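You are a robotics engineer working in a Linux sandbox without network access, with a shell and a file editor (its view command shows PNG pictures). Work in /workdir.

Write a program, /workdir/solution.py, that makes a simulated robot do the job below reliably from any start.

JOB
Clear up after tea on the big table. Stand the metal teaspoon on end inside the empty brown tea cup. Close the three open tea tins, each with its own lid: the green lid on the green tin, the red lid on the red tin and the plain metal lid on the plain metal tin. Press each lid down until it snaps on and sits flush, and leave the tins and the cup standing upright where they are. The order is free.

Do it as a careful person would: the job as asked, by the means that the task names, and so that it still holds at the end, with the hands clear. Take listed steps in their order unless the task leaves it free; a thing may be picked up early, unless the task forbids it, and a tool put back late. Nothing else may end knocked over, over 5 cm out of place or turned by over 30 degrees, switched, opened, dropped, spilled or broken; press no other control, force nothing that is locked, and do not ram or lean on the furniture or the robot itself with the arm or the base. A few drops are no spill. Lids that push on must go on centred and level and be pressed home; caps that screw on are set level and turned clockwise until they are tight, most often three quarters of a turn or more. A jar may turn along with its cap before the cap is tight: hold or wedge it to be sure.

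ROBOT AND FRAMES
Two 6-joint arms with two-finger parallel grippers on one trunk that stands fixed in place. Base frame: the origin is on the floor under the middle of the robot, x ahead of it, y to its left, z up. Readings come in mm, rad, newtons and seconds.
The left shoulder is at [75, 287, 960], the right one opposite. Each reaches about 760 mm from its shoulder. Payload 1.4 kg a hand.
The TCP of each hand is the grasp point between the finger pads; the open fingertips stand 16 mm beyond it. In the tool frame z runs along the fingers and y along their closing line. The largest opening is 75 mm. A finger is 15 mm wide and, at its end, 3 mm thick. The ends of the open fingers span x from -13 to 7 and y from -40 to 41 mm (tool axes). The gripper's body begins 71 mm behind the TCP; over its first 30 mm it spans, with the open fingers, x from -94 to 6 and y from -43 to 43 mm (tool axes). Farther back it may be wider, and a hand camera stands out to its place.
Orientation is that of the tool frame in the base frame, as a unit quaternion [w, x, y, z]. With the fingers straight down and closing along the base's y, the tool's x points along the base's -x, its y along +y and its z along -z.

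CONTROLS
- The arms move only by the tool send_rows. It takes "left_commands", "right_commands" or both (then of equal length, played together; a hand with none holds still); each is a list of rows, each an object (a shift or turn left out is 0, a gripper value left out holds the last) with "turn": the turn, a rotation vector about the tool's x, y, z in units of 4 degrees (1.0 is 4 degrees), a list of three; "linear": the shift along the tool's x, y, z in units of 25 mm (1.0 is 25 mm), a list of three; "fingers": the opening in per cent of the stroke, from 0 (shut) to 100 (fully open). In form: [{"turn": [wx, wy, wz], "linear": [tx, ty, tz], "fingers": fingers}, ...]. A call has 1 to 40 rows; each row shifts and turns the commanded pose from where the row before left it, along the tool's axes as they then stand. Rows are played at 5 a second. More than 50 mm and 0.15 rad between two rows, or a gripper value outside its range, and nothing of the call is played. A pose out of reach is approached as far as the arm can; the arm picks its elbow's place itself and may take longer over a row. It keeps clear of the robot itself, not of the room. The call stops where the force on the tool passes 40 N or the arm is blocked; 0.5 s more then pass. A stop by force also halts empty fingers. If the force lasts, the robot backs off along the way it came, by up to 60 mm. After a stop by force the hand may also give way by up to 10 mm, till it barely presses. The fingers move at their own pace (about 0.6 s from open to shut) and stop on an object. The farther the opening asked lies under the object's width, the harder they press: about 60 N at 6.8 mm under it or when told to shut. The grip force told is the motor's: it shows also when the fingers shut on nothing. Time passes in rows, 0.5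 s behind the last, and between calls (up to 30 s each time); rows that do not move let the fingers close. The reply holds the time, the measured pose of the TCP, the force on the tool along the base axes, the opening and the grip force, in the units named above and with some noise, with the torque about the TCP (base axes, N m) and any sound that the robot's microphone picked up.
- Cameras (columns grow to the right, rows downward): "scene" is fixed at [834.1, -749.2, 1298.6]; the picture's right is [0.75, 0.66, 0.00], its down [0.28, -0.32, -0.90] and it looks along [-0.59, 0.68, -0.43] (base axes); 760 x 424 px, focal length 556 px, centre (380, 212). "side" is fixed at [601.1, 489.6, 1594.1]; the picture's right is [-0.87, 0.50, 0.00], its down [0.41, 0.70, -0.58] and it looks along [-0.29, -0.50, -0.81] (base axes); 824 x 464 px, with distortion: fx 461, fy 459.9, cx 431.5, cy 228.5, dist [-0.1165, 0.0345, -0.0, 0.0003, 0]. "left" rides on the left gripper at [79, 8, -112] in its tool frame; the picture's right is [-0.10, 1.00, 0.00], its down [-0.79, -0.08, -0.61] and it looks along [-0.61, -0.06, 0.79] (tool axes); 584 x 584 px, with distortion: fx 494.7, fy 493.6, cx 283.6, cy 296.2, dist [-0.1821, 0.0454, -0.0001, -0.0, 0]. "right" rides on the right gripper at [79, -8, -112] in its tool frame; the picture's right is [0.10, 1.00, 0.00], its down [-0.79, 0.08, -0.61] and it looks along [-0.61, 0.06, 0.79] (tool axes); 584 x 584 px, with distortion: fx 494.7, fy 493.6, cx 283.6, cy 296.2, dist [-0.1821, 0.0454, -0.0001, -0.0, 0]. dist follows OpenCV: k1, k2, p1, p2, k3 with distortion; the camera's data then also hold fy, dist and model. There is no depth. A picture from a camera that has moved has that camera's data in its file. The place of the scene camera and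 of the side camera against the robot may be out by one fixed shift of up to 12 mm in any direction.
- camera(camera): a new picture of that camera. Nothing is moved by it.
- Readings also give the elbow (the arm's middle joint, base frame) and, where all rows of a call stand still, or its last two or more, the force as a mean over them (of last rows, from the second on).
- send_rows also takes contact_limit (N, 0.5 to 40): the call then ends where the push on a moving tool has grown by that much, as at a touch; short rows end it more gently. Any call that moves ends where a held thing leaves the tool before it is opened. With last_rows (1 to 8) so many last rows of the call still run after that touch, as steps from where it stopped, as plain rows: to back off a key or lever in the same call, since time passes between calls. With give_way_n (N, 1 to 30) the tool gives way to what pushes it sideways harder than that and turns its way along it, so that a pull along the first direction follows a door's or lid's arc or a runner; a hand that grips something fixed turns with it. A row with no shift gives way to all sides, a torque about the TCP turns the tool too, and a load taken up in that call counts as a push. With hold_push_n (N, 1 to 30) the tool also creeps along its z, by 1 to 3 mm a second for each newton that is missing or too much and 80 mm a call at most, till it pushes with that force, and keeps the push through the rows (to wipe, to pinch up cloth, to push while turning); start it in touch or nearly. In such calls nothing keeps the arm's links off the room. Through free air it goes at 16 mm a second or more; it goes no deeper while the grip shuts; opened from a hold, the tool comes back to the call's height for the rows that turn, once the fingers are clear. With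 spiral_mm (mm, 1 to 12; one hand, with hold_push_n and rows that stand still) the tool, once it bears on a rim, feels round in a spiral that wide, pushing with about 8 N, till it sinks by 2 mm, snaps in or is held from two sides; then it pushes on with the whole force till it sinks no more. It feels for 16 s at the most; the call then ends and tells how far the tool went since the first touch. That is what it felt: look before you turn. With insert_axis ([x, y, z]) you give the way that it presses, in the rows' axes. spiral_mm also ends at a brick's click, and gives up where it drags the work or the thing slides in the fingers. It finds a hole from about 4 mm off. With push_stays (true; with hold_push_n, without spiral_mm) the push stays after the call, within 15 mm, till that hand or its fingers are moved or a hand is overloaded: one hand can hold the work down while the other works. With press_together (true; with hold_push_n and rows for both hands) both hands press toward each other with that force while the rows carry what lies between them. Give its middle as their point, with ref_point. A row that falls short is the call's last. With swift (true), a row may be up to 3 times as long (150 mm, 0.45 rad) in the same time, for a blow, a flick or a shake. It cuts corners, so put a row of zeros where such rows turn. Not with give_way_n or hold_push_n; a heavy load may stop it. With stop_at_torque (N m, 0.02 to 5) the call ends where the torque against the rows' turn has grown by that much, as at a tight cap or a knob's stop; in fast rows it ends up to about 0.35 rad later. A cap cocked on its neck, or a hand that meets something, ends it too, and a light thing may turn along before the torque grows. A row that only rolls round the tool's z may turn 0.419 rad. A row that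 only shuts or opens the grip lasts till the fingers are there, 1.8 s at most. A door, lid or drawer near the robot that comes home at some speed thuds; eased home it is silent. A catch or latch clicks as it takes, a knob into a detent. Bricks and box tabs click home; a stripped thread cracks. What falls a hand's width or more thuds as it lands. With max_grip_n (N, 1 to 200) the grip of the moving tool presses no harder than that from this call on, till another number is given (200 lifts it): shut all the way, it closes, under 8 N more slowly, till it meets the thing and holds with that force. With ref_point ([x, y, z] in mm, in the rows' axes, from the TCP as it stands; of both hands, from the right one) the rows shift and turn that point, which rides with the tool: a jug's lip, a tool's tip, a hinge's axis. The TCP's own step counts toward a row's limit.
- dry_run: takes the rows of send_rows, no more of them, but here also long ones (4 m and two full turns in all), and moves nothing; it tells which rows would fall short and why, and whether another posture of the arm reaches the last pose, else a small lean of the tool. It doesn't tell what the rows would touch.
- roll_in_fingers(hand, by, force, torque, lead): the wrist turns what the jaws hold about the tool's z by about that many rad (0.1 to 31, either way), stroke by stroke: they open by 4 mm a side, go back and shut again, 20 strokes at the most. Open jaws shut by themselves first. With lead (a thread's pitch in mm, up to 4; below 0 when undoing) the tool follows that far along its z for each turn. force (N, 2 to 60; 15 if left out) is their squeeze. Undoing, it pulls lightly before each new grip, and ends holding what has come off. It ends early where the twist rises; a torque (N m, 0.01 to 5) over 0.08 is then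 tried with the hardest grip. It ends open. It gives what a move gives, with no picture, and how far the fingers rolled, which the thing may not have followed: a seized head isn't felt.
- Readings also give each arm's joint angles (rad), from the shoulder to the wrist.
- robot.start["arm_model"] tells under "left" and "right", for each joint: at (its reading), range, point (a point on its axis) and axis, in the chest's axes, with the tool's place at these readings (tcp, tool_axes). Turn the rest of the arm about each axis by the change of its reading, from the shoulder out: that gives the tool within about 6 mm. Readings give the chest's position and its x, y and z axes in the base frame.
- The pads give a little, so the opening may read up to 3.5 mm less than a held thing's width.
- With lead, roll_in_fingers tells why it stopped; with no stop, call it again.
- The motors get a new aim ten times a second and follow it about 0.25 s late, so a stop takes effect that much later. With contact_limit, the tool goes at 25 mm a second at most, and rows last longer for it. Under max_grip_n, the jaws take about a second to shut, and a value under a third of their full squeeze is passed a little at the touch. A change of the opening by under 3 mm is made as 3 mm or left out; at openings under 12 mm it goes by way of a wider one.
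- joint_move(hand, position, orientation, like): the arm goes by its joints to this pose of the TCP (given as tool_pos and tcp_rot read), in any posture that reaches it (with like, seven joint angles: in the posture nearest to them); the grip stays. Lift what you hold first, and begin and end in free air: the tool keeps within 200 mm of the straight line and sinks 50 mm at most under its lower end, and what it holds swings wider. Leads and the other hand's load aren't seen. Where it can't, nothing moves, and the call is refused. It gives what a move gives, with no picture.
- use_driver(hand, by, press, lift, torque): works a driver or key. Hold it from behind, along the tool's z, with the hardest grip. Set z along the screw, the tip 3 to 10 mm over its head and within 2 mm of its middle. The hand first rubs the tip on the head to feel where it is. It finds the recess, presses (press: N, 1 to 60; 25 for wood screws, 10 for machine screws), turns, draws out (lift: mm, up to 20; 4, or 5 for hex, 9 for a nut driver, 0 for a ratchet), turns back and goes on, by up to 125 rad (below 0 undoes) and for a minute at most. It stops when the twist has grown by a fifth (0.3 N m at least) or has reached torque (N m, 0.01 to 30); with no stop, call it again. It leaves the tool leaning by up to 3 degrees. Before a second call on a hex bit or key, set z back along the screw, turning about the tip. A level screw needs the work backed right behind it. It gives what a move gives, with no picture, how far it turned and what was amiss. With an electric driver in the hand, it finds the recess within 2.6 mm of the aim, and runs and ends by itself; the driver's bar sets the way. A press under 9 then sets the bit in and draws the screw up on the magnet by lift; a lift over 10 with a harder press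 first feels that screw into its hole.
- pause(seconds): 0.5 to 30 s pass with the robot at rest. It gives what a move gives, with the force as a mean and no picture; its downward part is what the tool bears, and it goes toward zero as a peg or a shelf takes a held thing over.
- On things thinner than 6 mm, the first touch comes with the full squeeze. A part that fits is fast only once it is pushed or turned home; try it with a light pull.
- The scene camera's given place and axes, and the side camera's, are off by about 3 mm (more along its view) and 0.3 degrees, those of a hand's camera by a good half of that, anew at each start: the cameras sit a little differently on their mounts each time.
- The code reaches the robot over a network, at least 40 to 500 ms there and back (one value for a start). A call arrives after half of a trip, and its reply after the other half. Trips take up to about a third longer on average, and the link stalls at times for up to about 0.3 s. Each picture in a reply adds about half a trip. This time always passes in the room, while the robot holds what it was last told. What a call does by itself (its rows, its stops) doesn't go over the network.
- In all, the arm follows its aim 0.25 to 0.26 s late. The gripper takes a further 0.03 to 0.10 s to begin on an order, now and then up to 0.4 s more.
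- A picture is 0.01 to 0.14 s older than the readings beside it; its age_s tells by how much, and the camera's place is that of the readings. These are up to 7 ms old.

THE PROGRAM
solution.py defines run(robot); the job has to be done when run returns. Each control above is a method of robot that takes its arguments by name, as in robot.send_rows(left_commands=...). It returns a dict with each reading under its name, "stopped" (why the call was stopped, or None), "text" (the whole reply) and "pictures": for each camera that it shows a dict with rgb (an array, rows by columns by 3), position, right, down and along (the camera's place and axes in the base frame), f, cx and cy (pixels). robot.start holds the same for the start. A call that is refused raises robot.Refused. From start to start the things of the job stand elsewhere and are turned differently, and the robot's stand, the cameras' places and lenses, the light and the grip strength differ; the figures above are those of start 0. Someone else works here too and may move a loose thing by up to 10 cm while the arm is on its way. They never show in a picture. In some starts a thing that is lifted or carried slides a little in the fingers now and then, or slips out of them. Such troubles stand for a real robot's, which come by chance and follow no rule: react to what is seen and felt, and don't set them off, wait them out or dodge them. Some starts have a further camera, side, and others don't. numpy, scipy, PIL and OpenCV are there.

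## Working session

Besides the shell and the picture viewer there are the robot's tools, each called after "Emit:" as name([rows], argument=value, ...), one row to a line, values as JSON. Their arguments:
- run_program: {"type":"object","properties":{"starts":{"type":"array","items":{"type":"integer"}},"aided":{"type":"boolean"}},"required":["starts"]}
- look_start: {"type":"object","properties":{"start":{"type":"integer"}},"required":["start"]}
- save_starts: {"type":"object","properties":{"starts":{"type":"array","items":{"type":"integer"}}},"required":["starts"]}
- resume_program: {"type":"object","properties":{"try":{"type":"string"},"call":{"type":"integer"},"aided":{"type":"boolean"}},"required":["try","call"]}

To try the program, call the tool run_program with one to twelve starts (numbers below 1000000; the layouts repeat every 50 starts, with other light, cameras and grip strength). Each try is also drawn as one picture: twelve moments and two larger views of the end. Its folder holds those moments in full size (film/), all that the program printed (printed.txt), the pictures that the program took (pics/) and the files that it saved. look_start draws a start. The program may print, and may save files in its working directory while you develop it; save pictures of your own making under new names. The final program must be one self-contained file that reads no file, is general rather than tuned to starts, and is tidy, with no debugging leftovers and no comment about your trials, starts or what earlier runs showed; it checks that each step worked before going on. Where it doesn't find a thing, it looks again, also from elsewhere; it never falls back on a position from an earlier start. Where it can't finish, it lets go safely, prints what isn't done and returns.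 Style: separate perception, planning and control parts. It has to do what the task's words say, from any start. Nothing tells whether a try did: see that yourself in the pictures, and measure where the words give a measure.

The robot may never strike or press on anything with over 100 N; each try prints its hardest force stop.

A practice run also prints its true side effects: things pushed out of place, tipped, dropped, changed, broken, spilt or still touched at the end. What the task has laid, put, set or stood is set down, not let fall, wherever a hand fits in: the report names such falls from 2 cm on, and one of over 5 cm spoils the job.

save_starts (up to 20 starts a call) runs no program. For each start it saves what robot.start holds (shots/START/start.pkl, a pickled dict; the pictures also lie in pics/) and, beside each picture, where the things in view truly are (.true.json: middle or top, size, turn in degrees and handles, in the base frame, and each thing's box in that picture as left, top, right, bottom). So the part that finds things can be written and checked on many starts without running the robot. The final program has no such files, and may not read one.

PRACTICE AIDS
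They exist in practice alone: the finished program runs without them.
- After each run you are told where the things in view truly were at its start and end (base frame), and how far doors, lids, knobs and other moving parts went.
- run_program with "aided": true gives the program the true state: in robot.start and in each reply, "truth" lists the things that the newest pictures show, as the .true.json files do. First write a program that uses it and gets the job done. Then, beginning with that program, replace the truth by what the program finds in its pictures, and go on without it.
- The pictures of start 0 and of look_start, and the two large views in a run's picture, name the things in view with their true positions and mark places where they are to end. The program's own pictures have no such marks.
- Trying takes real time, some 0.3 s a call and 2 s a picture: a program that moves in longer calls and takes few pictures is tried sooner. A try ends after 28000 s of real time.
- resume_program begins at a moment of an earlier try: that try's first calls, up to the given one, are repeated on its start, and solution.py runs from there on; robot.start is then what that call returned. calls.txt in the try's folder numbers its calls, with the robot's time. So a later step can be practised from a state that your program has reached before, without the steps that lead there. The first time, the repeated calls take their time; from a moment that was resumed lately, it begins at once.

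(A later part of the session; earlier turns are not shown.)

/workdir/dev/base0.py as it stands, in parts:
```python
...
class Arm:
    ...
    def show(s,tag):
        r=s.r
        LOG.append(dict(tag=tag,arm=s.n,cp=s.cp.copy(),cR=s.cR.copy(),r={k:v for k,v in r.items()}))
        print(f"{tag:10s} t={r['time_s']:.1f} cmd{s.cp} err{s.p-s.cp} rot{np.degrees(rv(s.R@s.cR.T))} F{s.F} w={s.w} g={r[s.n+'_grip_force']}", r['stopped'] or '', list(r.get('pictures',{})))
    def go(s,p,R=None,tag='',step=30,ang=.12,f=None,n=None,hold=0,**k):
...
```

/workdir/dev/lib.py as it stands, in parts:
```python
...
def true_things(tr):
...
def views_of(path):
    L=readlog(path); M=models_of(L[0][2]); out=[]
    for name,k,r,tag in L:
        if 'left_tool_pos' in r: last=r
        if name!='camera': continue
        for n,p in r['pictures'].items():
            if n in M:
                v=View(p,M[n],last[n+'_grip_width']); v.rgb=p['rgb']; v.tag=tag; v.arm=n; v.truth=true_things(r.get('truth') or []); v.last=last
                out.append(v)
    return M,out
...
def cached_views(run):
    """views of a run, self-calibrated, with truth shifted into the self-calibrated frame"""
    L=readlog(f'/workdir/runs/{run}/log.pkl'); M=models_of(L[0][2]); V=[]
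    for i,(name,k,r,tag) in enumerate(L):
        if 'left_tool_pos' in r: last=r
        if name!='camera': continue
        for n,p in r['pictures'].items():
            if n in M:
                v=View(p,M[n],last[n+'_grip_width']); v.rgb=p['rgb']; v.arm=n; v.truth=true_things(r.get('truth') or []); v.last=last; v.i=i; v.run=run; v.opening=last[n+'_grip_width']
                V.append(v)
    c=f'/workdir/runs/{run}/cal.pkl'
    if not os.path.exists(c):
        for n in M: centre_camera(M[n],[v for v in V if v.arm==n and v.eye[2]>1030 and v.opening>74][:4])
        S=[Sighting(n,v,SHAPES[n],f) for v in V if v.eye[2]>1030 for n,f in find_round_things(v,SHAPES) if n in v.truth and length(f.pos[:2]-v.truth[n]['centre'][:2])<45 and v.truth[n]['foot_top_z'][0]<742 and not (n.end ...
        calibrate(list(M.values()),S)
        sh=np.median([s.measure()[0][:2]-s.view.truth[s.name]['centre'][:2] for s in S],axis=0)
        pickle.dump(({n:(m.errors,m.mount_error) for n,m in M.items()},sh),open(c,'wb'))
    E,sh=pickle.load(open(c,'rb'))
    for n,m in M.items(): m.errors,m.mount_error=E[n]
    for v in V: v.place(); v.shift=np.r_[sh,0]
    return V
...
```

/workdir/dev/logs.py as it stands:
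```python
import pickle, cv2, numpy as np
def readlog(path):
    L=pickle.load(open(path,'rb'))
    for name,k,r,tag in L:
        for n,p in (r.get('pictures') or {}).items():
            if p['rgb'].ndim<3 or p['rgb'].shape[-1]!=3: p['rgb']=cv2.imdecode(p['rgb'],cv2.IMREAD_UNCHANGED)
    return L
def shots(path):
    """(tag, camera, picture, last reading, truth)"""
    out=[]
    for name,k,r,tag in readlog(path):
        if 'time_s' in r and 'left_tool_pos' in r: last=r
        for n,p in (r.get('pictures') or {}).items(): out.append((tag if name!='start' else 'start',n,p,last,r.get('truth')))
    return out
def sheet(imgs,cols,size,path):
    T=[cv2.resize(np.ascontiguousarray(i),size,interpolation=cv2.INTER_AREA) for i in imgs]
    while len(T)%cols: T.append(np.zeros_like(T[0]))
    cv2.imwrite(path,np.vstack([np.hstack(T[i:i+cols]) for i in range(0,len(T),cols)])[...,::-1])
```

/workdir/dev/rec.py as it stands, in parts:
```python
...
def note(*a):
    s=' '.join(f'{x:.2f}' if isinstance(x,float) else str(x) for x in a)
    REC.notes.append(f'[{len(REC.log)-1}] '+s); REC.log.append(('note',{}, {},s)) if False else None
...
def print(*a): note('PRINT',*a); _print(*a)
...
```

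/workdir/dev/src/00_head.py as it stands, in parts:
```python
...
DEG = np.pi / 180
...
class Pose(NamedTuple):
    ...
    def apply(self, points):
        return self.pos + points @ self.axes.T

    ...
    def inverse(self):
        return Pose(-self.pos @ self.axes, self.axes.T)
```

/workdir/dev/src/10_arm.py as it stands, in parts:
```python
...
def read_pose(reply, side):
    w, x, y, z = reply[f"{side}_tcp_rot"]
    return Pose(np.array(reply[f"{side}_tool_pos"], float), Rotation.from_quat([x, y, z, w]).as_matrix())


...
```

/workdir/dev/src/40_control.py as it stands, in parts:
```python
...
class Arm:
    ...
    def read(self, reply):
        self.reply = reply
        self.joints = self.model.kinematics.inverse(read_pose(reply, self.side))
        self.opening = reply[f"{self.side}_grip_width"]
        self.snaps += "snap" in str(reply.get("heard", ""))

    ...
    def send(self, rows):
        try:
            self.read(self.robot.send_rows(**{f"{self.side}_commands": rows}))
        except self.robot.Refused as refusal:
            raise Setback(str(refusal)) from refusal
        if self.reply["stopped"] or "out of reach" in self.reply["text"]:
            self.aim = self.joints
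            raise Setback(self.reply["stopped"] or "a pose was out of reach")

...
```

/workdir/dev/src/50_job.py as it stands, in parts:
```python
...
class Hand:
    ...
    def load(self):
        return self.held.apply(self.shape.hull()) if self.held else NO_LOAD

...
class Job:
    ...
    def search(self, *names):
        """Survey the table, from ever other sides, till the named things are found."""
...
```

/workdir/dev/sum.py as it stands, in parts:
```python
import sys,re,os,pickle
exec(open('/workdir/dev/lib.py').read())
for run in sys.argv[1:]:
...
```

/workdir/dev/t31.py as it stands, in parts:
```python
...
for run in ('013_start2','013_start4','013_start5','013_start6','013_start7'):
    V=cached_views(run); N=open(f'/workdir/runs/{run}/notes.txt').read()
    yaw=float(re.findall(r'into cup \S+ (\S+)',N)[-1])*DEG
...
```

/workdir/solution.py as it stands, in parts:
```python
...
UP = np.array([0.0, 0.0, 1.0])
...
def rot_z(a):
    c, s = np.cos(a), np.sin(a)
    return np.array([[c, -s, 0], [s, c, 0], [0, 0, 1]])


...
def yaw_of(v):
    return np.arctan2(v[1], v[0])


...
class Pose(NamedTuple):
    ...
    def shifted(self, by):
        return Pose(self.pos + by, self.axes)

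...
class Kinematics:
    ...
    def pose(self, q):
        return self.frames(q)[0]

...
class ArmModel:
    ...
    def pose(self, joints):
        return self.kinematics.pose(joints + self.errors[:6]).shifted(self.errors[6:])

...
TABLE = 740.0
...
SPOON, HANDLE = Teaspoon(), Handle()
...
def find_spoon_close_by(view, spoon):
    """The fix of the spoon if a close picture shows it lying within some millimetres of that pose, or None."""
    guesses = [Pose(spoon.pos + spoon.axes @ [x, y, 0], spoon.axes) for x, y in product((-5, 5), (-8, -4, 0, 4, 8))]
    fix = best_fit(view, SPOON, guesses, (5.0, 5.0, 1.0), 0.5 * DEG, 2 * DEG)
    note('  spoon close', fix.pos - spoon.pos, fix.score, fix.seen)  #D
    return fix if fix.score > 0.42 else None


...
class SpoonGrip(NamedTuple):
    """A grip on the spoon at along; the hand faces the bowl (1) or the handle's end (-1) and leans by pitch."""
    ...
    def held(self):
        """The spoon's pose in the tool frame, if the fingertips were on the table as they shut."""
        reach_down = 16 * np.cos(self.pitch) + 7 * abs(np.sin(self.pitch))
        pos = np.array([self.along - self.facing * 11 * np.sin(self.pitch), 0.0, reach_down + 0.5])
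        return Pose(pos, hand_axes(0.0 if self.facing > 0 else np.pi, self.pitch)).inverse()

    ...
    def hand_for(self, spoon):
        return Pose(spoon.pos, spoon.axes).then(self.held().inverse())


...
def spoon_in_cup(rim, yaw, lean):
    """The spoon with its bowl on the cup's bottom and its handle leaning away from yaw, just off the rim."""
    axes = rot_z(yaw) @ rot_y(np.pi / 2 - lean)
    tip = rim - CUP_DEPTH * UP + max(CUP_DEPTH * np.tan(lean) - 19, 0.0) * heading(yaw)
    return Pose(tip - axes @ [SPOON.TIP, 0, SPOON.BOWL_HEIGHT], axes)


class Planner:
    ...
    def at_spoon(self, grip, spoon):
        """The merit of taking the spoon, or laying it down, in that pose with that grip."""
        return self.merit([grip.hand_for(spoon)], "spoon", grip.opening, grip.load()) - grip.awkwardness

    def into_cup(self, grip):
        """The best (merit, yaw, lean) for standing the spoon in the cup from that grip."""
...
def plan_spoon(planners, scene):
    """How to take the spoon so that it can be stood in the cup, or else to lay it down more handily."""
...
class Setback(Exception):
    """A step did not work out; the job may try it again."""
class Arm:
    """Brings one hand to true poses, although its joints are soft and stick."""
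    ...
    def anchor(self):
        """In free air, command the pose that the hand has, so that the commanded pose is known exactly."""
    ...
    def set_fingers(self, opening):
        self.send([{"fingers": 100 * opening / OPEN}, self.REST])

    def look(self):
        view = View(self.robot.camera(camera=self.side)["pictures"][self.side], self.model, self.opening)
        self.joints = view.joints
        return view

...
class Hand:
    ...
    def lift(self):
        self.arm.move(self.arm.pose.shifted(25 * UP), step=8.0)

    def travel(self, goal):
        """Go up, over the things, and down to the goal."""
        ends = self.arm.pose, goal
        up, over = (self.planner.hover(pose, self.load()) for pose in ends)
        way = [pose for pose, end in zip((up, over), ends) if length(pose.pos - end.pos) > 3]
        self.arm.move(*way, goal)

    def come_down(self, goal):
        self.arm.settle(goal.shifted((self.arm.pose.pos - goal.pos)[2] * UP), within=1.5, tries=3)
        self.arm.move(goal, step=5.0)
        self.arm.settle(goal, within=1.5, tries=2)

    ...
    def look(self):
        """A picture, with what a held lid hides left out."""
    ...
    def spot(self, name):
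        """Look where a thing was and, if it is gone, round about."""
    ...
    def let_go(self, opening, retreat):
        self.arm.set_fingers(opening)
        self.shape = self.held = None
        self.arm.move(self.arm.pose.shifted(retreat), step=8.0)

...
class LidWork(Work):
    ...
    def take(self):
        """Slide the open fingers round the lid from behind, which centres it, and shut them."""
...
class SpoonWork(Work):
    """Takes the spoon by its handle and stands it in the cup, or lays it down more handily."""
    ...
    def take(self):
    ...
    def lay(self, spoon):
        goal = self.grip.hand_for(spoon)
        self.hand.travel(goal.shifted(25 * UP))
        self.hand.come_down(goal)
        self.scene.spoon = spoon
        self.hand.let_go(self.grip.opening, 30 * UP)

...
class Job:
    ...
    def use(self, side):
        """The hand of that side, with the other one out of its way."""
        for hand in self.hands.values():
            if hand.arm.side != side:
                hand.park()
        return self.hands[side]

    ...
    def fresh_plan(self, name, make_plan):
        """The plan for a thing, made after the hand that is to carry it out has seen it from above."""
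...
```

View /tmp/s1.png

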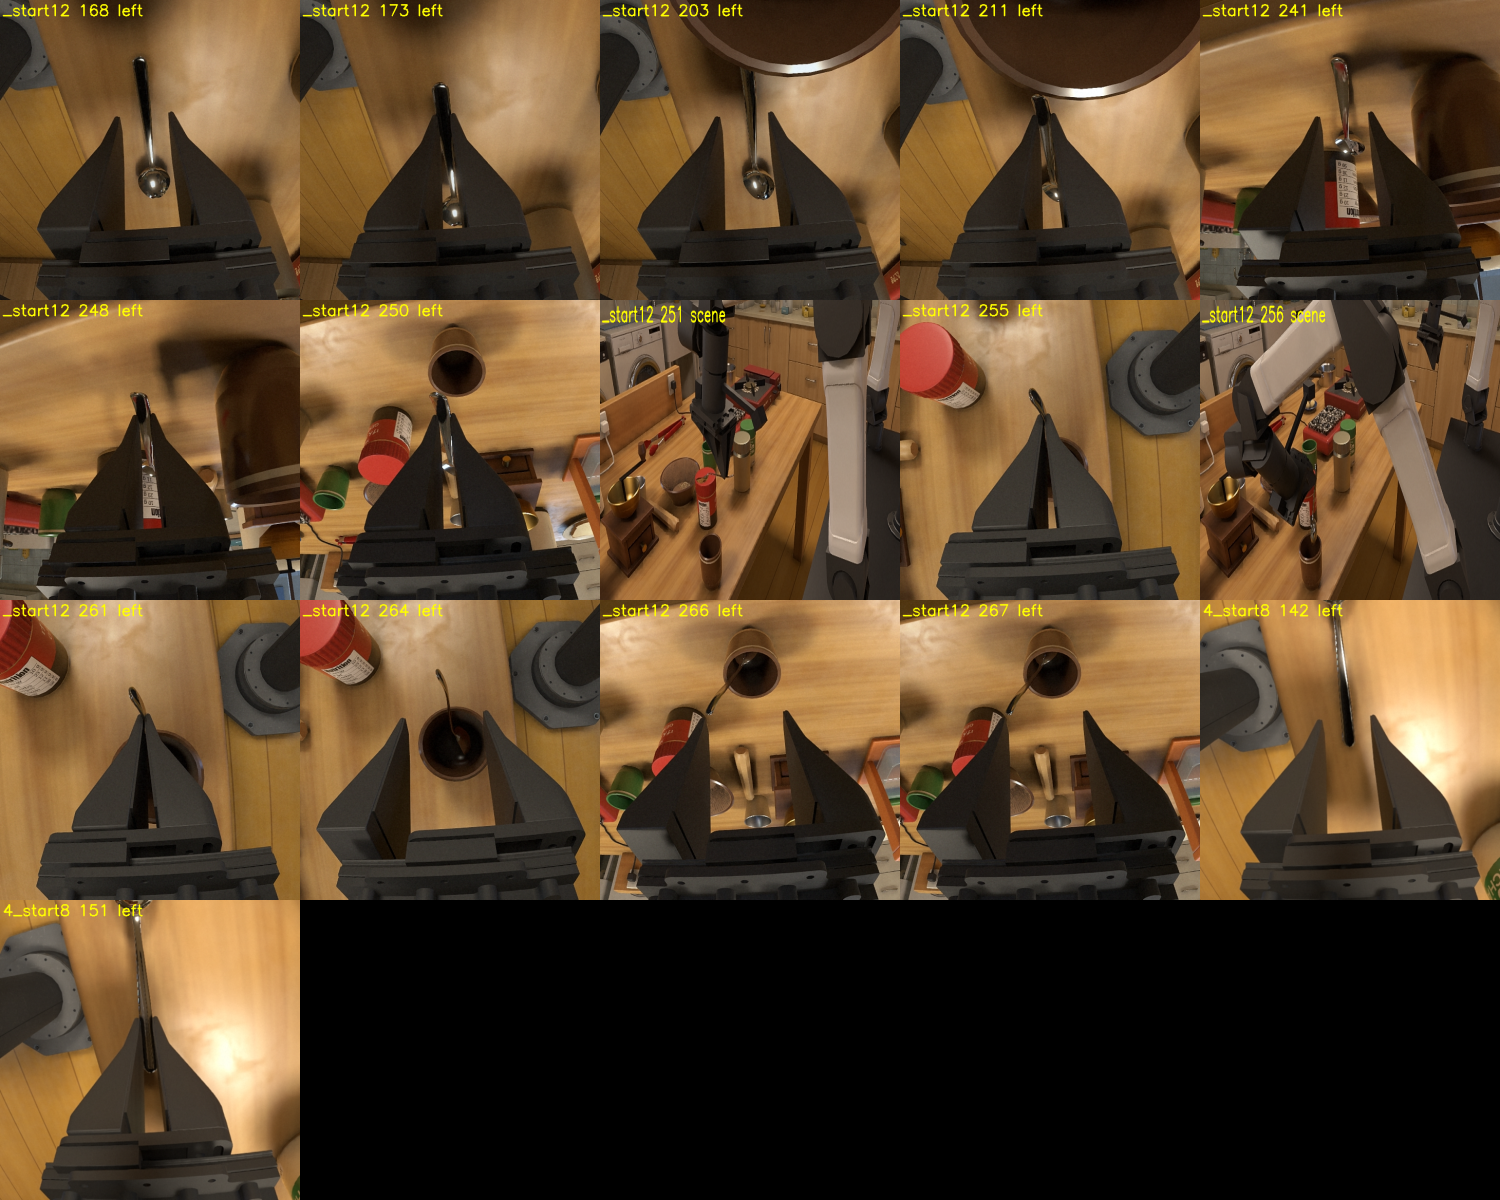

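```bash
cd /workdir && cat > dev/t32.py <<'E'
exec(open('/workdir/dev/lib.py').read())
import re
for run in sys.argv[1:]:
    run=os.path.basename(run); L=pickle.load(open(f'/workdir/runs/{run}/log.pkl','rb')); N=open(f'/workdir/runs/{run}/notes.txt').read().split('\n')
    for j,l in enumerate(N):
        if 'plan spoon' not in l: continue
        side=l.split()[3]; f,p,a=map(float,re.search(r'facing=(\S+), pitch=(\S+), along=(\S+?)\)',l).groups())
        i0=int(l[1:l.index(']')]); cl=[i for i in range(i0,min(i0+16,len(L))) if L[i][1].get(side+'_commands',[{}])[0].get('fingers')==0]
        if not cl: continue
        i=cl[0]; st=[m for m in N[j:] if 'settle' in m and int(m[1:m.index(']')])<i][-1]
        o=[]; R0=None
        for q in range(i,len(L)):
            r=L[q][2]
            if side+'_tool_pos' not in r: continue
            w=r[side+'_grip_width']
            if w>15 or w<.3: o.append('LOST' if w<.3 else ''); break
            t=true_things(r.get('truth') or []).get('spoon')
            if t is None: continue
            H=read_pose(r,side); c=H.inverse().apply(np.array(t['centre']))
            if R0 is None: R0=c; w0=None; t0=t
            if w0 is None or abs(w-w0)>.25 : o.append(f'w{w:.1f}'); w0=w
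            if q==i+1: o.append(f"lift{np.array(t['foot_top_z'])-t0['foot_top_z']}")
            last=c-R0
        print(run[-7:],side[0],int(f),round(p/DEG),int(a),'dz',st.split('[')[2].split(']')[0].split()[-1],'F',L[i][2][side+'_grip_force'],' '.join(o),last.round())
E
python dev/t32.py runs/013* runs/014*
```

```text
_start2 l 1 32 -28 dz 0.9 F 57.4 w6.2 lift[19. 21.]  [-5.  2.  1.]
_start4 l 1 32 -42 dz 1.3 F 50.5 w7.6 lift[17. 19.]  [-0. -1. -6.]
_start5 l 1 16 -42 dz -1.3 F 54.1 w7.5 lift[20. 22.]  [-6.  3. -0.]
_start6 l 1 16 -42 dz 2.6 F 55.2 w7.0 lift[18. 20.]  [-7. -6.  2.]
_start7 r -1 32 -28 dz -0.2 F 49.9 w6.2 lift[20. 19.] w1.4  [  7.  11. -12.]
_start7 l 1 8 -42 dz 1.1 F 50.7 w7.1 lift[20. 20.]  [ 1.  2. -2.]
start10 l 1 -16 -28 dz 1.1 F 52.0 w6.7 lift[22. 22.]  [-1. -2.  0.]
start10 l 1 8 -42 dz 0.5 F 51.9 w7.4 lift[23. 23.]  [ 2. -3.  2.]
start11 r -1 32 -10 dz 0.5 F 60.8 w5.2 lift[18. 18.]  [ 14.  17. -11.]
start11 l 1 32 -28 dz 0. F 60.1 w6.4 lift[21. 21.]  [10.  8. -1.]
start12 r -1 24 -10 dz 5.4 F 54.3 w6.3 w5.9 lift[19. 20.]  [ 3.  3. -1.]
start12 l 1 8 -42 dz 2.1 F 54.3 w7.4 lift[22. 22.] LOST [2. 1. 1.]
start12 l 1 8 -42 dz 1.9 F 53.9 w7.8 w7.4 lift[-4. 25.] LOST [ 2.  1. 12.]
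start12 l 1 32 -42 dz 2.4 F 53.6 w7.0 lift[24. 24.] w1.1  [-1.  6.  9.]
start13 l 1 16 -42 dz 0.1 F 57.1 w7.2 lift[22. 21.]  [  2. -14.  -0.]
start14 l 1 24 -28 dz 0.7 F 50.7 w6.7 lift[22. 22.]  [-1.  6.  1.]
start15 l 1 16 -42 dz 0.4 F 59.8 w7.2 lift[23. 24.]  [-6. -7. -8.]
start16 r -1 16 -10 dz 0.9 F 59.8 w5.3 lift[19. 22.]  [ 9.  7. -3.]
start16 l 1 24 -28 dz 1.7 F 59.9 w6.1 lift[19. 20.]  [-6. -1.  1.]
start16 l 1 24 -28 dz 1.7 F 59.9 w6.1 lift[19. 20.]  [-6. -1.  1.]
start17 r 1 16 -28 dz 1. F 59.4 w6.4 lift[20. 20.]  [ 2. -0. -1.]
start17 l 1 24 -28 dz 2.1 F 58.7 w6.4 lift[21. 22.]  [ 6. -3. -0.]
start18 l 1 24 -28 dz 1. F 50.8 w6.6 lift[19. 20.]  [-2. 10.  6.]
start19 l -1 8 -10 dz 1.4 F 59.9 w6.0 lift[20. 19.]  [-1. -1. -2.]
start19 l 1 16 -42 dz 1.8 F 59.9 w7.3 w7.0 lift[21. 22.]  [ 7.  6. -5.]
_start8 l -1 -16 -42 dz 2.9 F 50.1 w7.3 lift[-4. 26.]  [  2.   4. -14.]
_start8 l 1 16 -42 dz 0.9 F 50.3 w7.3 LOST [0. 0. 0.]
_start8 l 1 16 -42 dz 0.6 F 50.5 w7.3 w7.0 lift[22. 23.]  [ 2. -2. -5.]
_start9 l 1 24 -28 dz 0.8 F 54.5 w6.7 lift[23. 24.]  [-0. -1. -4.]
```

```bash
cd /workdir && cat > dev/x2.py <<'E'

def _exp(robot):
    job=Job(robot); sc=job.scene
    for h in job.hands.values(): h.arm.anchor()
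    job.search('spoon','cup')
    plan=job.fresh_plan('spoon',lambda: plan_spoon(job.planners,sc))
    if plan.lay_at:
        with SpoonWork(job.use(plan.side),plan.grip) as w: w.take(); w.lay(plan.lay_at)
    hand=job.use('left'); arm=hand.arm; hand.spot('spoon'); home=Pose(sc.spoon.pos*[1,1,0]+TABLE*UP,rot_z(yaw_of(sc.spoon.axes[:,0])))
    def truth():
        for t in arm.reply.get('truth') or []:
            if t['name']=='teaspoon' and 'size' in t: return t
        return {}
    for rep in range(3):
      for along,dz,F in ((-42,1.5,200),(-42,1.5,20),(-28,-2.5,200),(-28,-2.5,20),(-42,-2.5,200),(-42,-2.5,20)):
        grip=SpoonGrip(1,(8,16,24)[rep]*DEG,along); o=[]
        try:
          with SpoonWork(hand,grip) as w:
            if sc.spoon is None: job.search('spoon')
            if hand.planner.at_spoon(grip,sc.spoon)<0: note('EXP unreachable'); return
            arm.set_fingers(grip.opening); hand.travel(grip.hand_for(sc.spoon).shifted(30*UP))
            fix=find_spoon_close_by(hand.look(),sc.spoon)
            if fix is None: hand.spot('spoon'); raise Setback('not seen')
            sc.spoon=Pose(np.append(fix.pos[:2],TABLE),rot_z(yaw_of(fix.axes[:,0])))
            g=grip.hand_for(sc.spoon); hand.come_down(g.shifted(dz*UP)); o+=[f'z{(arm.pose.pos-g.pos)[2]:.1f}',f"tilt{truth().get('tilt')}"]
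            arm.read(robot.send_rows(left_commands=[{'fingers':0},Arm.REST,Arm.REST],max_grip_n=F)); o+=[arm.opening,arm.reply['left_grip_force']]
            hand.shape,hand.held=SPOON,grip.held(); hand.lift(); o+=[truth().get('foot_top_z')]; hand.look()
            m,yaw,lean=hand.planner.into_cup(grip); hand.travel(grip.hand_for(spoon_in_cup(sc.places['cup'],yaw,lean)).shifted(110*UP)); o+=[arm.opening]
            hand.travel(grip.hand_for(home).shifted(25*UP)); o+=[arm.opening,truth().get('foot_top_z')]; hand.look()
            hand.come_down(grip.hand_for(home)); sc.spoon=home; hand.let_go(grip.opening,30*UP)
        except Setback as e: o.append(str(e)[:60])
        note('EXP',rep,along,dz,F,*o)
_run=_exp
E
cat dev/src/*.py dev/rec.py dev/x2.py > solution.py
```

```text
(no output)
```

Emit:
run_program(starts=[12,13], aided=true)

```text
start 12: the program crashed; ended at 78 s after 41 calls; force stops 0; side effects: none; picture: runs/015_start12/film.png
truly, at the start (base frame, mm): tea caddy middle [579.0, -144.0, 794.0], turned -143.0 degrees; tea caddy middle [571.0, 159.0, 794.0], turned -34.0 degrees; tea tin middle [535.0, -22.0, 805.0], turned 165.0 degrees; teaspoon middle [430.0, 108.0, 747.0], turned -166.0 degrees; brown tea cup middle [447.0, 285.0, 779.0], turned -96.0 degrees; tea caddy lid middle [450.0, 190.0, 754.0], turned 90.0 degrees; tea tin lid middle [440.0, -70.0, 754.0], turned 90.0 degrees; tea caddy lid middle [450.0, -190.0, 754.0], turned 90.0 degrees
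truly, at the end (base frame, mm): tea caddy middle [579.0, -144.0, 794.0], turned -143.0 degrees; tea caddy middle [571.0, 159.0, 794.0], turned -34.0 degrees; tea tin middle [535.0, -22.0, 805.0], turned 165.0 degrees; teaspoon middle [467.0, 115.0, 747.0], turned -168.0 degrees; brown tea cup middle [447.0, 285.0, 779.0], turned -96.0 degrees; tea caddy lid middle [450.0, 190.0, 754.0], turned 90.0 degrees; tea tin lid middle [440.0, -70.0, 754.0], turned 90.0 degrees; green tea cup middle [700.0, -10.0, 779.0], turned 90.0 degrees; sesame mortar middle [730.0, 140.0, 772.0], turned 90.0 degrees; coffee mill crank middle [740.0, 303.0, 907.0], turned to -0.0 degrees (shut 0.0, open 360.0); tea caddy lid middle [450.0, -190.0, 754.0], turned 90.0 degrees; pestle middle [730.0, 246.0, 753.0], turned 91.0 degrees; coffee mill drawer middle [730.0, 360.0, 765.0], slid to -0.0 (shut 0.0, open 70.0); coffee mill middle [740.0, 360.0, 808.0], turned -90.0 degrees; pickle press screw middle [730.0, 621.0, 980.0], turned to 0.0 degrees (shut 0.0, open 2160.0); pickle press spindle middle [730.0, 630.0, 947.0], slid to 0.0 (shut 0.0, open 121.0)
truly, parts that move: coffee mill crank turns from 0 (shut) to 360 (open) degrees: -0 at the start, -0 to -0 on the way, -0 at the end; coffee mill drawer slides from 0 (shut) to 70 (open) mm: -0 at the start, -0 to -0 on the way, -0 at the end; pickle press screw turns from 0 (shut) to 2160 (open) degrees: 0 at the start, 0 to 0 on the way, 0 at the end; pickle press spindle slides from 0 (shut) to 121 (open) mm: 0 at the start, 0 to 0 on the way, 0 at the end; takoyaki griddle switch turns from 0 (shut) to 20 (open) degrees: -0 at the start, -0 to -0 on the way, -0 at the end; portable gas stove cartridge lever slides from 0 (shut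) to 30 (open) mm: 0 at the start, 0 to 0 on the way, 0 at the end
Traceback (most recent call last):
  File "solution.py", line 1602, in run
    try: _run(r)
         ~~~~^^^
  File "solution.py", line 1614, in _exp
    with SpoonWork(job.use(plan.side),plan.grip) as w: w.take(); w.lay(plan.lay_at)
                                                                 ~~~~~^^^^^^^^^^^^^
  File "solution.py", line 1413, in lay
    self.hand.travel(goal.shifted(25 * UP))
    ~~~~~~~~~~~~~~~~^^^^^^^^^^^^^^^^^^^^^^^
  File "solution.py", line 1156, in travel
    self.arm.move(*way, goal)
    ~~~~~~~~~~~~~^^^^^^^^^^^^
  File "solution.py", line 1094, in move
    self.follow(aims)
    ~~~~~~~~~~~^^^^^^
  File "solution.py", line 1078, in follow
    self.send([*rows, self.REST])
    ~~~~~~~~~^^^^^^^^^^^^^^^^^^^^
  File "solution.py", line 1061, in send
    raise Setback(self.reply["stopped"] or "a pose was out of reach")
<run_path>.Setback: stopped in row 6 (right hand): the held thing left the tool; the commanded pose is now the measured one

start 13: the program ran to its end; ended at 359 s after 230 calls; force stops 0; side effects: none; picture: runs/015_start13/film.png
truly, at the start (base frame, mm): tea caddy middle [558.0, -209.0, 794.0], turned -165.0 degrees; tea caddy middle [533.0, 86.0, 794.0], turned 125.0 degrees; tea tin middle [539.0, -72.0, 805.0], turned 98.0 degrees; teaspoon middle [377.0, 14.0, 747.0], turned -5.0 degrees; brown tea cup middle [487.0, 245.0, 779.0], turned -20.0 degrees; tea caddy lid middle [400.0, 140.0, 754.0], turned 90.0 degrees; tea tin lid middle [390.0, -120.0, 754.0], turned 90.0 degrees; tea caddy lid middle [400.0, -240.0, 754.0], turned 90.0 degrees
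truly, at the end (base frame, mm): tea caddy middle [558.0, -209.0, 794.0], turned -165.0 degrees; tea caddy middle [533.0, 86.0, 794.0], turned 125.0 degrees; tea tin middle [539.0, -72.0, 805.0], turned 98.0 degrees; teaspoon middle [367.0, 13.0, 746.0], turned -7.0 degrees; brown tea cup middle [487.0, 245.0, 779.0], turned -20.0 degrees; tea tin lid middle [390.0, -120.0, 754.0], turned 90.0 degrees; tea caddy lid middle [400.0, 140.0, 754.0], turned 90.0 degrees; tea caddy lid middle [400.0, -240.0, 754.0], turned 90.0 degrees; green tea cup middle [650.0, -60.0, 779.0], turned 90.0 degrees; coffee mill crank middle [690.0, 253.0, 907.0], turned to -0.0 degrees (shut 0.0, open 360.0); sesame mortar middle [680.0, 90.0, 772.0], turned 90.0 degrees
truly, parts that move: coffee mill crank turns from 0 (shut) to 360 (open) degrees: -0 at the start, -0 to -0 on the way, -0 at the end; coffee mill drawer slides from 0 (shut) to 70 (open) mm: -0 at the start, -0 to -0 on the way, -0 at the end; pickle press screw turns from 0 (shut) to 2160 (open) degrees: 0 at the start, 0 to 0 on the way, 0 at the end; pickle press spindle slides from 0 (shut) to 121 (open) mm: 0 at the start, 0 to 0 on the way, 0 at the end; pickle press plate slides from 0 (shut) to 25 (open) mm: -0 at the start, -0 to -0 on the way, -0 at the end; kitchen timer start key slides from 0 (shut) to 3 (open) mm: -0 at the start, -0 to -0 on the way, -0 at the end; takoyaki griddle switch turns from 0 (shut) to 20 (open) degrees: -0 at the start, -0 to -0 on the way, -0 at the end
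```

```bash
cd /workdir && for r in runs/015*; do echo $r; grep "EXP\|Error" $r/notes.txt | cut -c1-170; done
```

```text
runs/015_start12
runs/015_start13
[46] EXP 0 -42 1.50 200 z1.7 tilt0 7.20 56.80 [761.0, 777.0] 7.20 7.20 [759.0, 780.0]
[61] EXP 0 -42 1.50 20 z1.6 tilt3 7.60 19.60 stopped in row 6 (left hand): the held thing left the tool; 
[91] EXP 0 -28 -2.50 200 a pose was out of reach
[100] EXP 0 -28 -2.50 20 a pose was out of reach
[106] EXP 0 -42 -2.50 200 a pose was out of reach
[112] EXP 0 -42 -2.50 20 a pose was out of reach
[118] EXP 1 -42 1.50 200 a pose was out of reach
[124] EXP 1 -42 1.50 20 a pose was out of reach
[135] EXP 1 -28 -2.50 200 a pose was out of reach
[147] EXP 1 -28 -2.50 20 a pose was out of reach
[153] EXP 1 -42 -2.50 200 a pose was out of reach
[164] EXP 1 -42 -2.50 20 a pose was out of reach
[175] EXP 2 -42 1.50 200 a pose was out of reach
[186] EXP 2 -42 1.50 20 a pose was out of reach
[197] EXP 2 -28 -2.50 200 a pose was out of reach
[208] EXP 2 -28 -2.50 20 a pose was out of reach
[219] EXP 2 -42 -2.50 200 a pose was out of reach
[230] EXP 2 -42 -2.50 20 a pose was out of reach
```

```bash
cd /workdir && cat > dev/tr.py <<'E'
exec(open('/workdir/dev/lib.py').read())
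run,side,a,b=sys.argv[1],sys.argv[2],int(sys.argv[3]),int(sys.argv[4]); what=sys.argv[5] if len(sys.argv)>5 else 'spoon'
L=pickle.load(open(f'/workdir/runs/{run}/log.pkl','rb'))
for i in range(a,min(b+1,len(L))):
    n,k,r,_=L[i]; t=true_things(r.get('truth') or []).get(what)
    print(i,n[:4],len(k.get(side+'_commands',[])),r.get('time_s'),r.get(side+'_tool_pos'),r.get(side+'_grip_width'),r.get(side+'_grip_force'),t and (t['centre'],t.get('tilt'),t.get('yaw'),t['foot_top_z']),r.get('heard') or '')
E
sed -n '/plan spoon/,$p' runs/015_start12/notes.txt | cut -c1-150 | head -8; python dev/tr.py 015_start12 right 33 39; python dev/tr.py 015_start13 left 53 59; python dev/tr.py 014_start8 left 163 167
```

```text
[23] plan spoon right 12.32 (SpoonGrip(facing=-1, pitch=0.5585053606381855, along=-10.0), (array([386.8,  69.8, 740. ]), -90.00000000000001))
[27]   spoon close [10.5  3.9  0.2] 0.49 0.94
[30]   settle [-0.8 -1.7 -3.7] [-0.3  0.3 -0. ] 2
[33]   settle [-1.4 -1.   6.5] [-0.2  0.2  0.2] 1
[35] spoon grip 5.90
[37] !! stopped in row 6 (right hand): the held thing left the tool; the commanded pose is now the measured one None
[38] LOST spoon
[41] Traceback (most recent call last):
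33 send 2 65.4 [439.5, 114.5, 761.5] 28.5 0.0 ([430.0, 108.0, 747.0], 0, -166.0, [740.0, 754.0]) 
34 send 2 66.8 [441.7, 118.8, 761.1] 6.3 54.2 ([431.0, 112.0, 747.0], 5, -164.0, [739.0, 756.0]) 
35 send 6 68.8 [441.4, 117.1, 778.7] 5.9 53.9 ([429.0, 110.0, 763.0], 6, -164.0, [754.0, 772.0]) 
36 came 0 None None None None ([429.0, 110.0, 763.0], 6, -164.0, [754.0, 772.0]) 
37 send 30 71.6 [444.1, 119.7, 904.0] 0.0 36.1 ([467.0, 115.0, 747.0], 13, -168.0, [737.0, 758.0]) 
38 send 3 73.0 [444.1, 119.7, 903.9] 0.0 36.5 ([467.0, 115.0, 747.0], 13, -168.0, [737.0, 758.0]) 
39 send 2 74.4 [444.0, 119.7, 904.0] 25.2 0.1 ([467.0, 115.0, 747.0], 13, -168.0, [737.0, 758.0]) 
53 send 8 98.8 [326.1, 7.9, 758.4] 28.1 0.1 ([374.0, 14.0, 747.0], 3, -5.0, [739.0, 755.0]) 
54 send 2 99.7 [325.4, 6.9, 758.5] 28.1 0.1 ([374.0, 14.0, 747.0], 3, -5.0, [739.0, 755.0]) 
55 send 2 100.7 [326.2, 7.6, 758.2] 28.1 0.0 ([374.0, 14.0, 747.0], 3, -5.0, [739.0, 755.0]) 
56 send 3 103.1 [329.8, 4.0, 758.3] 7.6 19.6 ([374.0, 11.0, 747.0], 3, -5.0, [739.0, 755.0]) 
57 send 6 105.4 [329.2, 3.9, 782.3] 0.0 21.0 ([367.0, 13.0, 746.0], 2, -7.0, [738.0, 755.0]) 
58 send 3 106.5 [329.2, 3.8, 782.3] 0.0 21.2 ([367.0, 13.0, 746.0], 2, -7.0, [738.0, 755.0]) 
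59 send 2 107.7 [329.1, 3.8, 782.3] 25.1 0.1 ([367.0, 13.0, 746.0], 2, -7.0, [738.0, 755.0]) 
163 send 9 295.0 [375.7, 93.9, 757.4] 28.3 0.0 ([375.0, 52.0, 747.0], 5, -89.0, [739.0, 755.0]) 
164 send 2 296.0 [376.1, 94.4, 757.2] 28.3 0.1 ([375.0, 52.0, 747.0], 5, -89.0, [739.0, 755.0]) 
165 send 2 297.2 [376.4, 94.6, 756.9] 7.3 50.3 ([375.0, 52.0, 747.0], 4, -88.0, [739.0, 756.0]) 
166 send 6 298.8 [378.2, 93.1, 781.8] 0.0 35.1 ([372.0, 54.0, 747.0], 18, -90.0, [736.0, 759.0]) 
167 send 3 300.1 [378.1, 93.1, 781.6] 0.0 35.4 ([372.0, 54.0, 747.0], 18, -90.0, [736.0, 759.0]) 
```

```bash
cd /workdir && python - <<'E'
s=open('dev/x2.py').read()
s=s.replace('''    plan=job.fresh_plan('spoon',lambda: plan_spoon(job.planners,sc))
    if plan.lay_at:
        with SpoonWork(job.use(plan.side),plan.grip) as w: w.take(); w.lay(plan.lay_at)
''','''    for _ in range(4):
      with suppress(Setback):
        job.search('spoon','cup')
        plan=job.fresh_plan('spoon',lambda: plan_spoon(job.planners,sc))
        if not plan.lay_at: break
        with SpoonWork(job.use(plan.side),plan.grip) as w: w.take(); w.lay(plan.lay_at)
''')
s=s.replace("if sc.spoon is None: job.search('spoon')","if sc.spoon is None: sc.spoon=home; hand.spot('spoon')")
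s=s.replace("((-42,1.5,200),(-42,1.5,20),(-28,-2.5,200),(-28,-2.5,20),(-42,-2.5,200),(-42,-2.5,20))","((-28,-4,200),(-28,-4,20),(-42,-4,200),(-42,-4,20),(-42,-8,200),(-42,-8,20))")
s=s.replace("if hand.planner.at_spoon(grip,sc.spoon)<0: note('EXP unreachable'); return","if hand.planner.at_spoon(grip,sc.spoon)<0: note('EXP unreachable'); continue")
open('dev/x2.py','w').write(s)
E
cat dev/src/*.py dev/rec.py dev/x2.py > solution.py
```

```text
(no output)
```

Emit:
run_program(starts=[12,13], aided=true)

```text
start 12: the program ran to its end; ended at 155 s after 60 calls; force stops 0; side effects: none; picture: runs/016_start12/film.png
truly, at the start (base frame, mm): tea caddy middle [579.0, -144.0, 794.0], turned -143.0 degrees; tea caddy middle [571.0, 159.0, 794.0], turned -34.0 degrees; tea tin middle [535.0, -22.0, 805.0], turned 165.0 degrees; teaspoon middle [430.0, 108.0, 747.0], turned -166.0 degrees; brown tea cup middle [447.0, 285.0, 779.0], turned -96.0 degrees; tea caddy lid middle [450.0, 190.0, 754.0], turned 90.0 degrees; tea tin lid middle [440.0, -70.0, 754.0], turned 90.0 degrees; tea caddy lid middle [450.0, -190.0, 754.0], turned 90.0 degrees
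truly, at the end (base frame, mm): tea caddy middle [579.0, -144.0, 794.0], turned -143.0 degrees; tea caddy middle [571.0, 159.0, 794.0], turned -34.0 degrees; tea tin middle [535.0, -22.0, 805.0], turned 165.0 degrees; teaspoon middle [442.0, 37.0, 747.0], turned -127.0 degrees; brown tea cup middle [447.0, 285.0, 779.0], turned -96.0 degrees; tea caddy lid middle [450.0, 190.0, 754.0], turned 90.0 degrees; tea tin lid middle [440.0, -70.0, 754.0], turned 90.0 degrees; tea caddy lid middle [450.0, -190.0, 754.0], turned 90.0 degrees; green tea cup middle [700.0, -10.0, 779.0], turned 90.0 degrees; sesame mortar middle [730.0, 140.0, 772.0], turned 90.0 degrees; coffee mill crank middle [740.0, 303.0, 907.0], turned to -0.0 degrees (shut 0.0, open 360.0)
truly, parts that move: coffee mill crank turns from 0 (shut) to 360 (open) degrees: -0 at the start, -0 to -0 on the way, -0 at the end; coffee mill drawer slides from 0 (shut) to 70 (open) mm: -0 at the start, -0 to -0 on the way, -0 at the end; pickle press screw turns from 0 (shut) to 2160 (open) degrees: 0 at the start, 0 to 0 on the way, 0 at the end; pickle press spindle slides from 0 (shut) to 121 (open) mm: 0 at the start, 0 to 0 on the way, 0 at the end; takoyaki griddle switch turns from 0 (shut) to 20 (open) degrees: -0 at the start, -0 to -0 on the way, -0 at the end

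start 13: the program ran to its end; ended at 540 s after 285 calls; force stops 0; side effects: teaspoon was dropped, not set down; picture: runs/016_start13/film.png
truly, at the start (base frame, mm): tea caddy middle [558.0, -209.0, 794.0], turned -165.0 degrees; tea caddy middle [533.0, 86.0, 794.0], turned 125.0 degrees; tea tin middle [539.0, -72.0, 805.0], turned 98.0 degrees; teaspoon middle [377.0, 14.0, 747.0], turned -5.0 degrees; brown tea cup middle [487.0, 245.0, 779.0], turned -20.0 degrees; tea caddy lid middle [400.0, 140.0, 754.0], turned 90.0 degrees; tea tin lid middle [390.0, -120.0, 754.0], turned 90.0 degrees; tea caddy lid middle [400.0, -240.0, 754.0], turned 90.0 degrees
truly, at the end (base frame, mm): tea caddy middle [558.0, -209.0, 794.0], turned -165.0 degrees; tea caddy middle [533.0, 86.0, 794.0], turned 125.0 degrees; tea tin middle [539.0, -72.0, 805.0], turned 98.0 degrees; teaspoon middle [176.0, 46.0, 53.0], turned -47.0 degrees; brown tea cup middle [487.0, 245.0, 779.0], turned -20.0 degrees; tea tin lid middle [390.0, -120.0, 754.0], turned 90.0 degrees; tea caddy lid middle [400.0, -240.0, 754.0], turned 90.0 degrees; tea caddy lid middle [400.0, 140.0, 754.0], turned 90.0 degrees; takoyaki griddle switch middle [611.0, -340.0, 770.0], turned to -0.0 degrees (shut 0.0, open 20.0)
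truly, parts that move: coffee mill crank turns from 0 (shut) to 360 (open) degrees: -0 at the start, -0 to -0 on the way, -0 at the end; coffee mill drawer slides from 0 (shut) to 70 (open) mm: -0 at the start, -0 to -0 on the way, -0 at the end; pickle press screw turns from 0 (shut) to 2160 (open) degrees: 0 at the start, 0 to 0 on the way, 0 at the end; pickle press spindle slides from 0 (shut) to 121 (open) mm: 0 at the start, 0 to 0 on the way, 0 at the end; pickle press plate slides from 0 (shut) to 25 (open) mm: -0 at the start, -0 to -0 on the way, -0 at the end; kitchen timer start key slides from 0 (shut) to 3 (open) mm: -0 at the start, -0 to -0 on the way, -0 at the end; takoyaki griddle switch turns from 0 (shut) to 20 (open) degrees: -0 at the start, -0 to -0 on the way, -0 at the end
```

```bash
cd /workdir && for r in runs/016*; do echo $r; grep "EXP\|Error\|LOST" $r/notes.txt | cut -c1-170; done
```

```text
runs/016_start12
[60] EXP unreachable
[60] EXP unreachable
[60] EXP unreachable
[60] EXP unreachable
[60] EXP unreachable
[60] EXP unreachable
[60] EXP unreachable
[60] EXP unreachable
[60] EXP unreachable
[60] EXP unreachable
[60] EXP unreachable
[60] EXP unreachable
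[60] EXP unreachable
[60] EXP unreachable
[60] EXP unreachable
[60] EXP unreachable
[60] EXP unreachable
[60] EXP unreachable
runs/016_start13
[44] EXP 0 -28 -4 200 z0.5 tilt0 6.50 57.20 [760.0, 775.0] 6.50 6.50 [759.0, 774.0]
[61] EXP 0 -28 -4 20 z1.2 tilt1 6.80 27.00 [759.0, 775.0] 6.80 6.80 [746.0, 782.0]
[72] LOST spoon
[75] EXP 0 -42 -4 200 z0.5 tilt2 7.20 57.10 [759.0, 775.0] stopped in row 10 (left hand): the held thing left the tool;
[89] EXP 0 -42 -4 20 the spoon is not where it was
[103] EXP 0 -42 -8 200 the spoon is not where it was
[117] EXP 0 -42 -8 20 the spoon is not where it was
[131] EXP 1 -28 -4 200 the spoon is not where it was
[145] EXP 1 -28 -4 20 the spoon is not where it was
[159] EXP 1 -42 -4 200 the spoon is not where it was
[173] EXP 1 -42 -4 20 the spoon is not where it was
[187] EXP 1 -42 -8 200 the spoon is not where it was
[201] EXP 1 -42 -8 20 the spoon is not where it was
[215] EXP 2 -28 -4 200 the spoon is not where it was
[229] EXP 2 -28 -4 20 the spoon is not where it was
[243] EXP 2 -42 -4 200 the spoon is not where it was
[257] EXP 2 -42 -4 20 the spoon is not where it was
[271] EXP 2 -42 -8 200 the spoon is not where it was
[285] EXP 2 -42 -8 20 the spoon is not where it was
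```

```bash
cd /workdir && python dev/tr.py 016_start13 left 36 73 | cut -c1-170; sed -n '/plan spoon/,$p' runs/016_start12/notes.txt | cut -c1-150 | grep -v EXP | head -24
```

```text
36 send 6 67.1 [345.8, 6.1, 779.5] 6.5 57.3 ([376.0, 14.0, 767.0], 1, -5.0, [760.0, 775.0]) 
37 came 0 None None None None ([376.0, 14.0, 767.0], 1, -5.0, [760.0, 775.0]) 
38 send 31 74.1 [482.2, 225.4, 948.7] 6.5 56.8 ([487.0, 224.0, 918.0], 64, 88.0, [852.0, 983.0]) 
39 send 31 80.9 [341.1, 3.8, 777.9] 6.5 56.7 ([373.0, 12.0, 767.0], 0, -6.0, [759.0, 774.0]) 
40 came 0 None None None None ([373.0, 12.0, 767.0], 0, -6.0, [759.0, 774.0]) 
41 send 7 83.0 [341.0, 5.7, 758.0] 6.5 57.1 ([372.0, 13.0, 747.0], 1, -6.0, [740.0, 755.0]) 
42 send 2 84.0 [341.8, 4.8, 758.1] 6.5 57.1 ([373.0, 13.0, 747.0], 1, -6.0, [740.0, 754.0]) 
43 send 2 85.2 [341.6, 11.7, 758.2] 28.1 0.1 ([373.0, 13.0, 747.0], 1, -6.0, [739.0, 755.0]) 
44 send 6 87.0 [342.5, 12.7, 784.9] 28.5 0.0 ([373.0, 13.0, 747.0], 1, -6.0, [739.0, 755.0]) 
45 send 2 88.0 [342.5, 12.7, 785.0] 28.5 0.0 ([373.0, 13.0, 747.0], 1, -6.0, [739.0, 755.0]) 
46 send 17 91.9 [342.2, 4.9, 786.1] 28.5 0.1 ([373.0, 13.0, 747.0], 1, -6.0, [739.0, 755.0]) 
47 came 0 None None None None ([373.0, 13.0, 747.0], 1, -6.0, [739.0, 755.0]) 
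48 send 2 93.1 [338.4, 3.0, 784.3] 28.5 0.1 ([373.0, 13.0, 747.0], 1, -6.0, [739.0, 755.0]) 
49 send 2 94.1 [338.3, 2.8, 784.7] 28.5 0.0 ([373.0, 13.0, 747.0], 1, -6.0, [739.0, 755.0]) 
50 send 9 96.5 [339.6, 4.0, 758.0] 28.5 0.0 ([373.0, 13.0, 747.0], 1, -6.0, [739.0, 755.0]) 
51 send 2 97.5 [338.2, 3.1, 757.5] 28.5 0.1 ([373.0, 13.0, 747.0], 1, -6.0, [739.0, 755.0]) 
52 send 2 98.4 [339.1, 3.3, 757.7] 28.5 0.2 ([373.0, 13.0, 747.0], 1, -6.0, [739.0, 755.0]) 
53 send 3 101.0 [340.1, 2.1, 757.3] 6.8 27.0 ([372.0, 10.0, 747.0], 3, -6.0, [739.0, 755.0]) 
54 send 6 102.8 [339.6, 2.6, 779.5] 6.8 26.9 ([372.0, 11.0, 767.0], 3, -6.0, [759.0, 775.0]) 
55 came 0 None None None None ([372.0, 11.0, 767.0], 3, -6.0, [759.0, 775.0]) 
56 send 31 109.8 [483.6, 226.1, 948.4] 6.8 27.0 ([488.0, 221.0, 915.0], 70, 89.0, [847.0, 983.0]) 
57 send 31 116.6 [340.7, 5.0, 780.7] 6.8 26.7 ([373.0, 14.0, 764.0], 9, -5.0, [746.0, 782.0]) 
58 came 0 None None None None ([373.0, 14.0, 764.0], 9, -5.0, [746.0, 782.0]) 
59 send 7 118.7 [341.7, 5.4, 758.4] 6.8 26.2 ([373.0, 13.0, 747.0], 2, -5.0, [739.0, 755.0]) 
60 send 2 119.9 [341.9, 0.4, 758.7] 27.7 0.0 ([373.0, 13.0, 747.0], 2, -5.0, [739.0, 755.0]) 
61 send 6 121.9 [341.1, 1.9, 785.8] 27.7 0.1 ([373.0, 13.0, 747.0], 2, -5.0, [739.0, 755.0]) 
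62 send 2 122.9 [341.2, 1.8, 785.9] 27.7 0.0 ([373.0, 13.0, 747.0], 2, -5.0, [739.0, 755.0]) 
63 send 17 126.9 [327.0, 4.7, 787.3] 27.7 0.0 ([373.0, 13.0, 747.0], 2, -5.0, [739.0, 755.0]) 
64 came 0 None None None None ([373.0, 13.0, 747.0], 2, -5.0, [739.0, 755.0]) 
65 send 9 129.5 [325.0, 6.0, 757.9] 27.7 0.0 ([373.0, 13.0, 747.0], 2, -5.0, [739.0, 755.0]) 
66 send 2 130.4 [325.5, 6.1, 757.5] 27.7 0.0 ([373.0, 13.0, 747.0], 2, -5.0, [739.0, 755.0]) 
67 send 2 131.4 [325.3, 6.2, 757.0] 27.7 0.2 ([373.0, 13.0, 747.0], 2, -5.0, [739.0, 755.0]) 
68 send 3 133.0 [326.2, 4.6, 757.2] 7.2 57.1 ([373.0, 13.0, 747.0], 1, -5.0, [739.0, 755.0]) 
69 send 6 134.8 [325.1, 6.1, 779.5] 7.2 57.2 ([372.0, 14.0, 767.0], 2, -5.0, [759.0, 775.0]) 
70 came 0 None None None None ([372.0, 14.0, 767.0], 2, -5.0, [759.0, 775.0]) 
71 send 31 137.9 [341.8, 22.8, 930.1] 0.0 44.0 ([156.0, 42.0, 60.0], 11, -64.0, [44.0, 77.0]) thud, thud
72 send 3 139.1 [341.8, 22.8, 930.1] 0.0 44.1 ([176.0, 46.0, 53.0], 13, -47.0, [43.0, 64.0]) 
73 send 2 140.3 [341.7, 22.8, 930.1] 25.1 0.1 ([176.0, 46.0, 53.0], 13, -47.0, [43.0, 64.0]) 
[24] plan spoon right 12.23 (SpoonGrip(facing=-1, pitch=0.4188790204786391, along=8.0), (array([427.8,  70.5, 739.9]), -90.00000000000001))
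[27]   spoon close [-6.9  7.   0. ] 0.10 0.91
[33] spot spoon [457.6  48.4 740. ] 0 0
[36] spot spoon [456.1  45.  740. ] 0 0
[36] plan spoon left 3.48 (SpoonGrip(facing=-1, pitch=0.5585053606381855, along=8.0), (array([456.1,  45. , 740. ]), -120.00000000000001))
[39]   spoon close [ 6.2 -2.6 -0.4] 0.48 1.00
[41]   settle [ 0.2  0.  -0.1] [-0.3  0.1  0.2] 2
[44]   settle [0.6 1.1 4.1] [ 0.4  0.  -0.2] 1
[46] spoon grip 4.40
[51]   settle [-0.4 -0.8 -0.6] [ 0.  -0.1 -0.3] 2
[54]   settle [0.1 0.9 5.3] [0.5 0.1 0.1] 1
[58] spot spoon [445.4  49.4 740. ] 0 0
[58] plan spoon left 7.34 (SpoonGrip(facing=1, pitch=-0.13962634015954636, along=-56.0), None)
[60] spot spoon [444.2  47.2 740. ] 0 0
```

```bash
cd /workdir && cat > dev/t33.py <<'E'
exec(open('/workdir/dev/lib.py').read())
I=[]
for run,ids in (('016_start13',None),):
    L=readlog(f'/workdir/runs/{run}/log.pkl'); 
    for i,(n,k,r,_) in enumerate(L[:73]):
        if 'left_tool_pos' in r: w=r['left_grip_width']
        if n=='camera' and 'left' in r['pictures'] and w<12:
            im=np.clip((r['pictures']['left']['rgb'][90:390,170:420]/255.)**.6*255,0,255).astype(np.uint8); im=cv2.resize(im,None,fx=2,fy=2,interpolation=cv2.INTER_CUBIC); cv2.putText(im,f'{i} {w}',(5,30),0,1,(255,255,0),2); I.append(im)
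sheet(I,len(I),(300,360),'/tmp/s1.png')
E
python dev/t33.py
```

```text
(no output)
```

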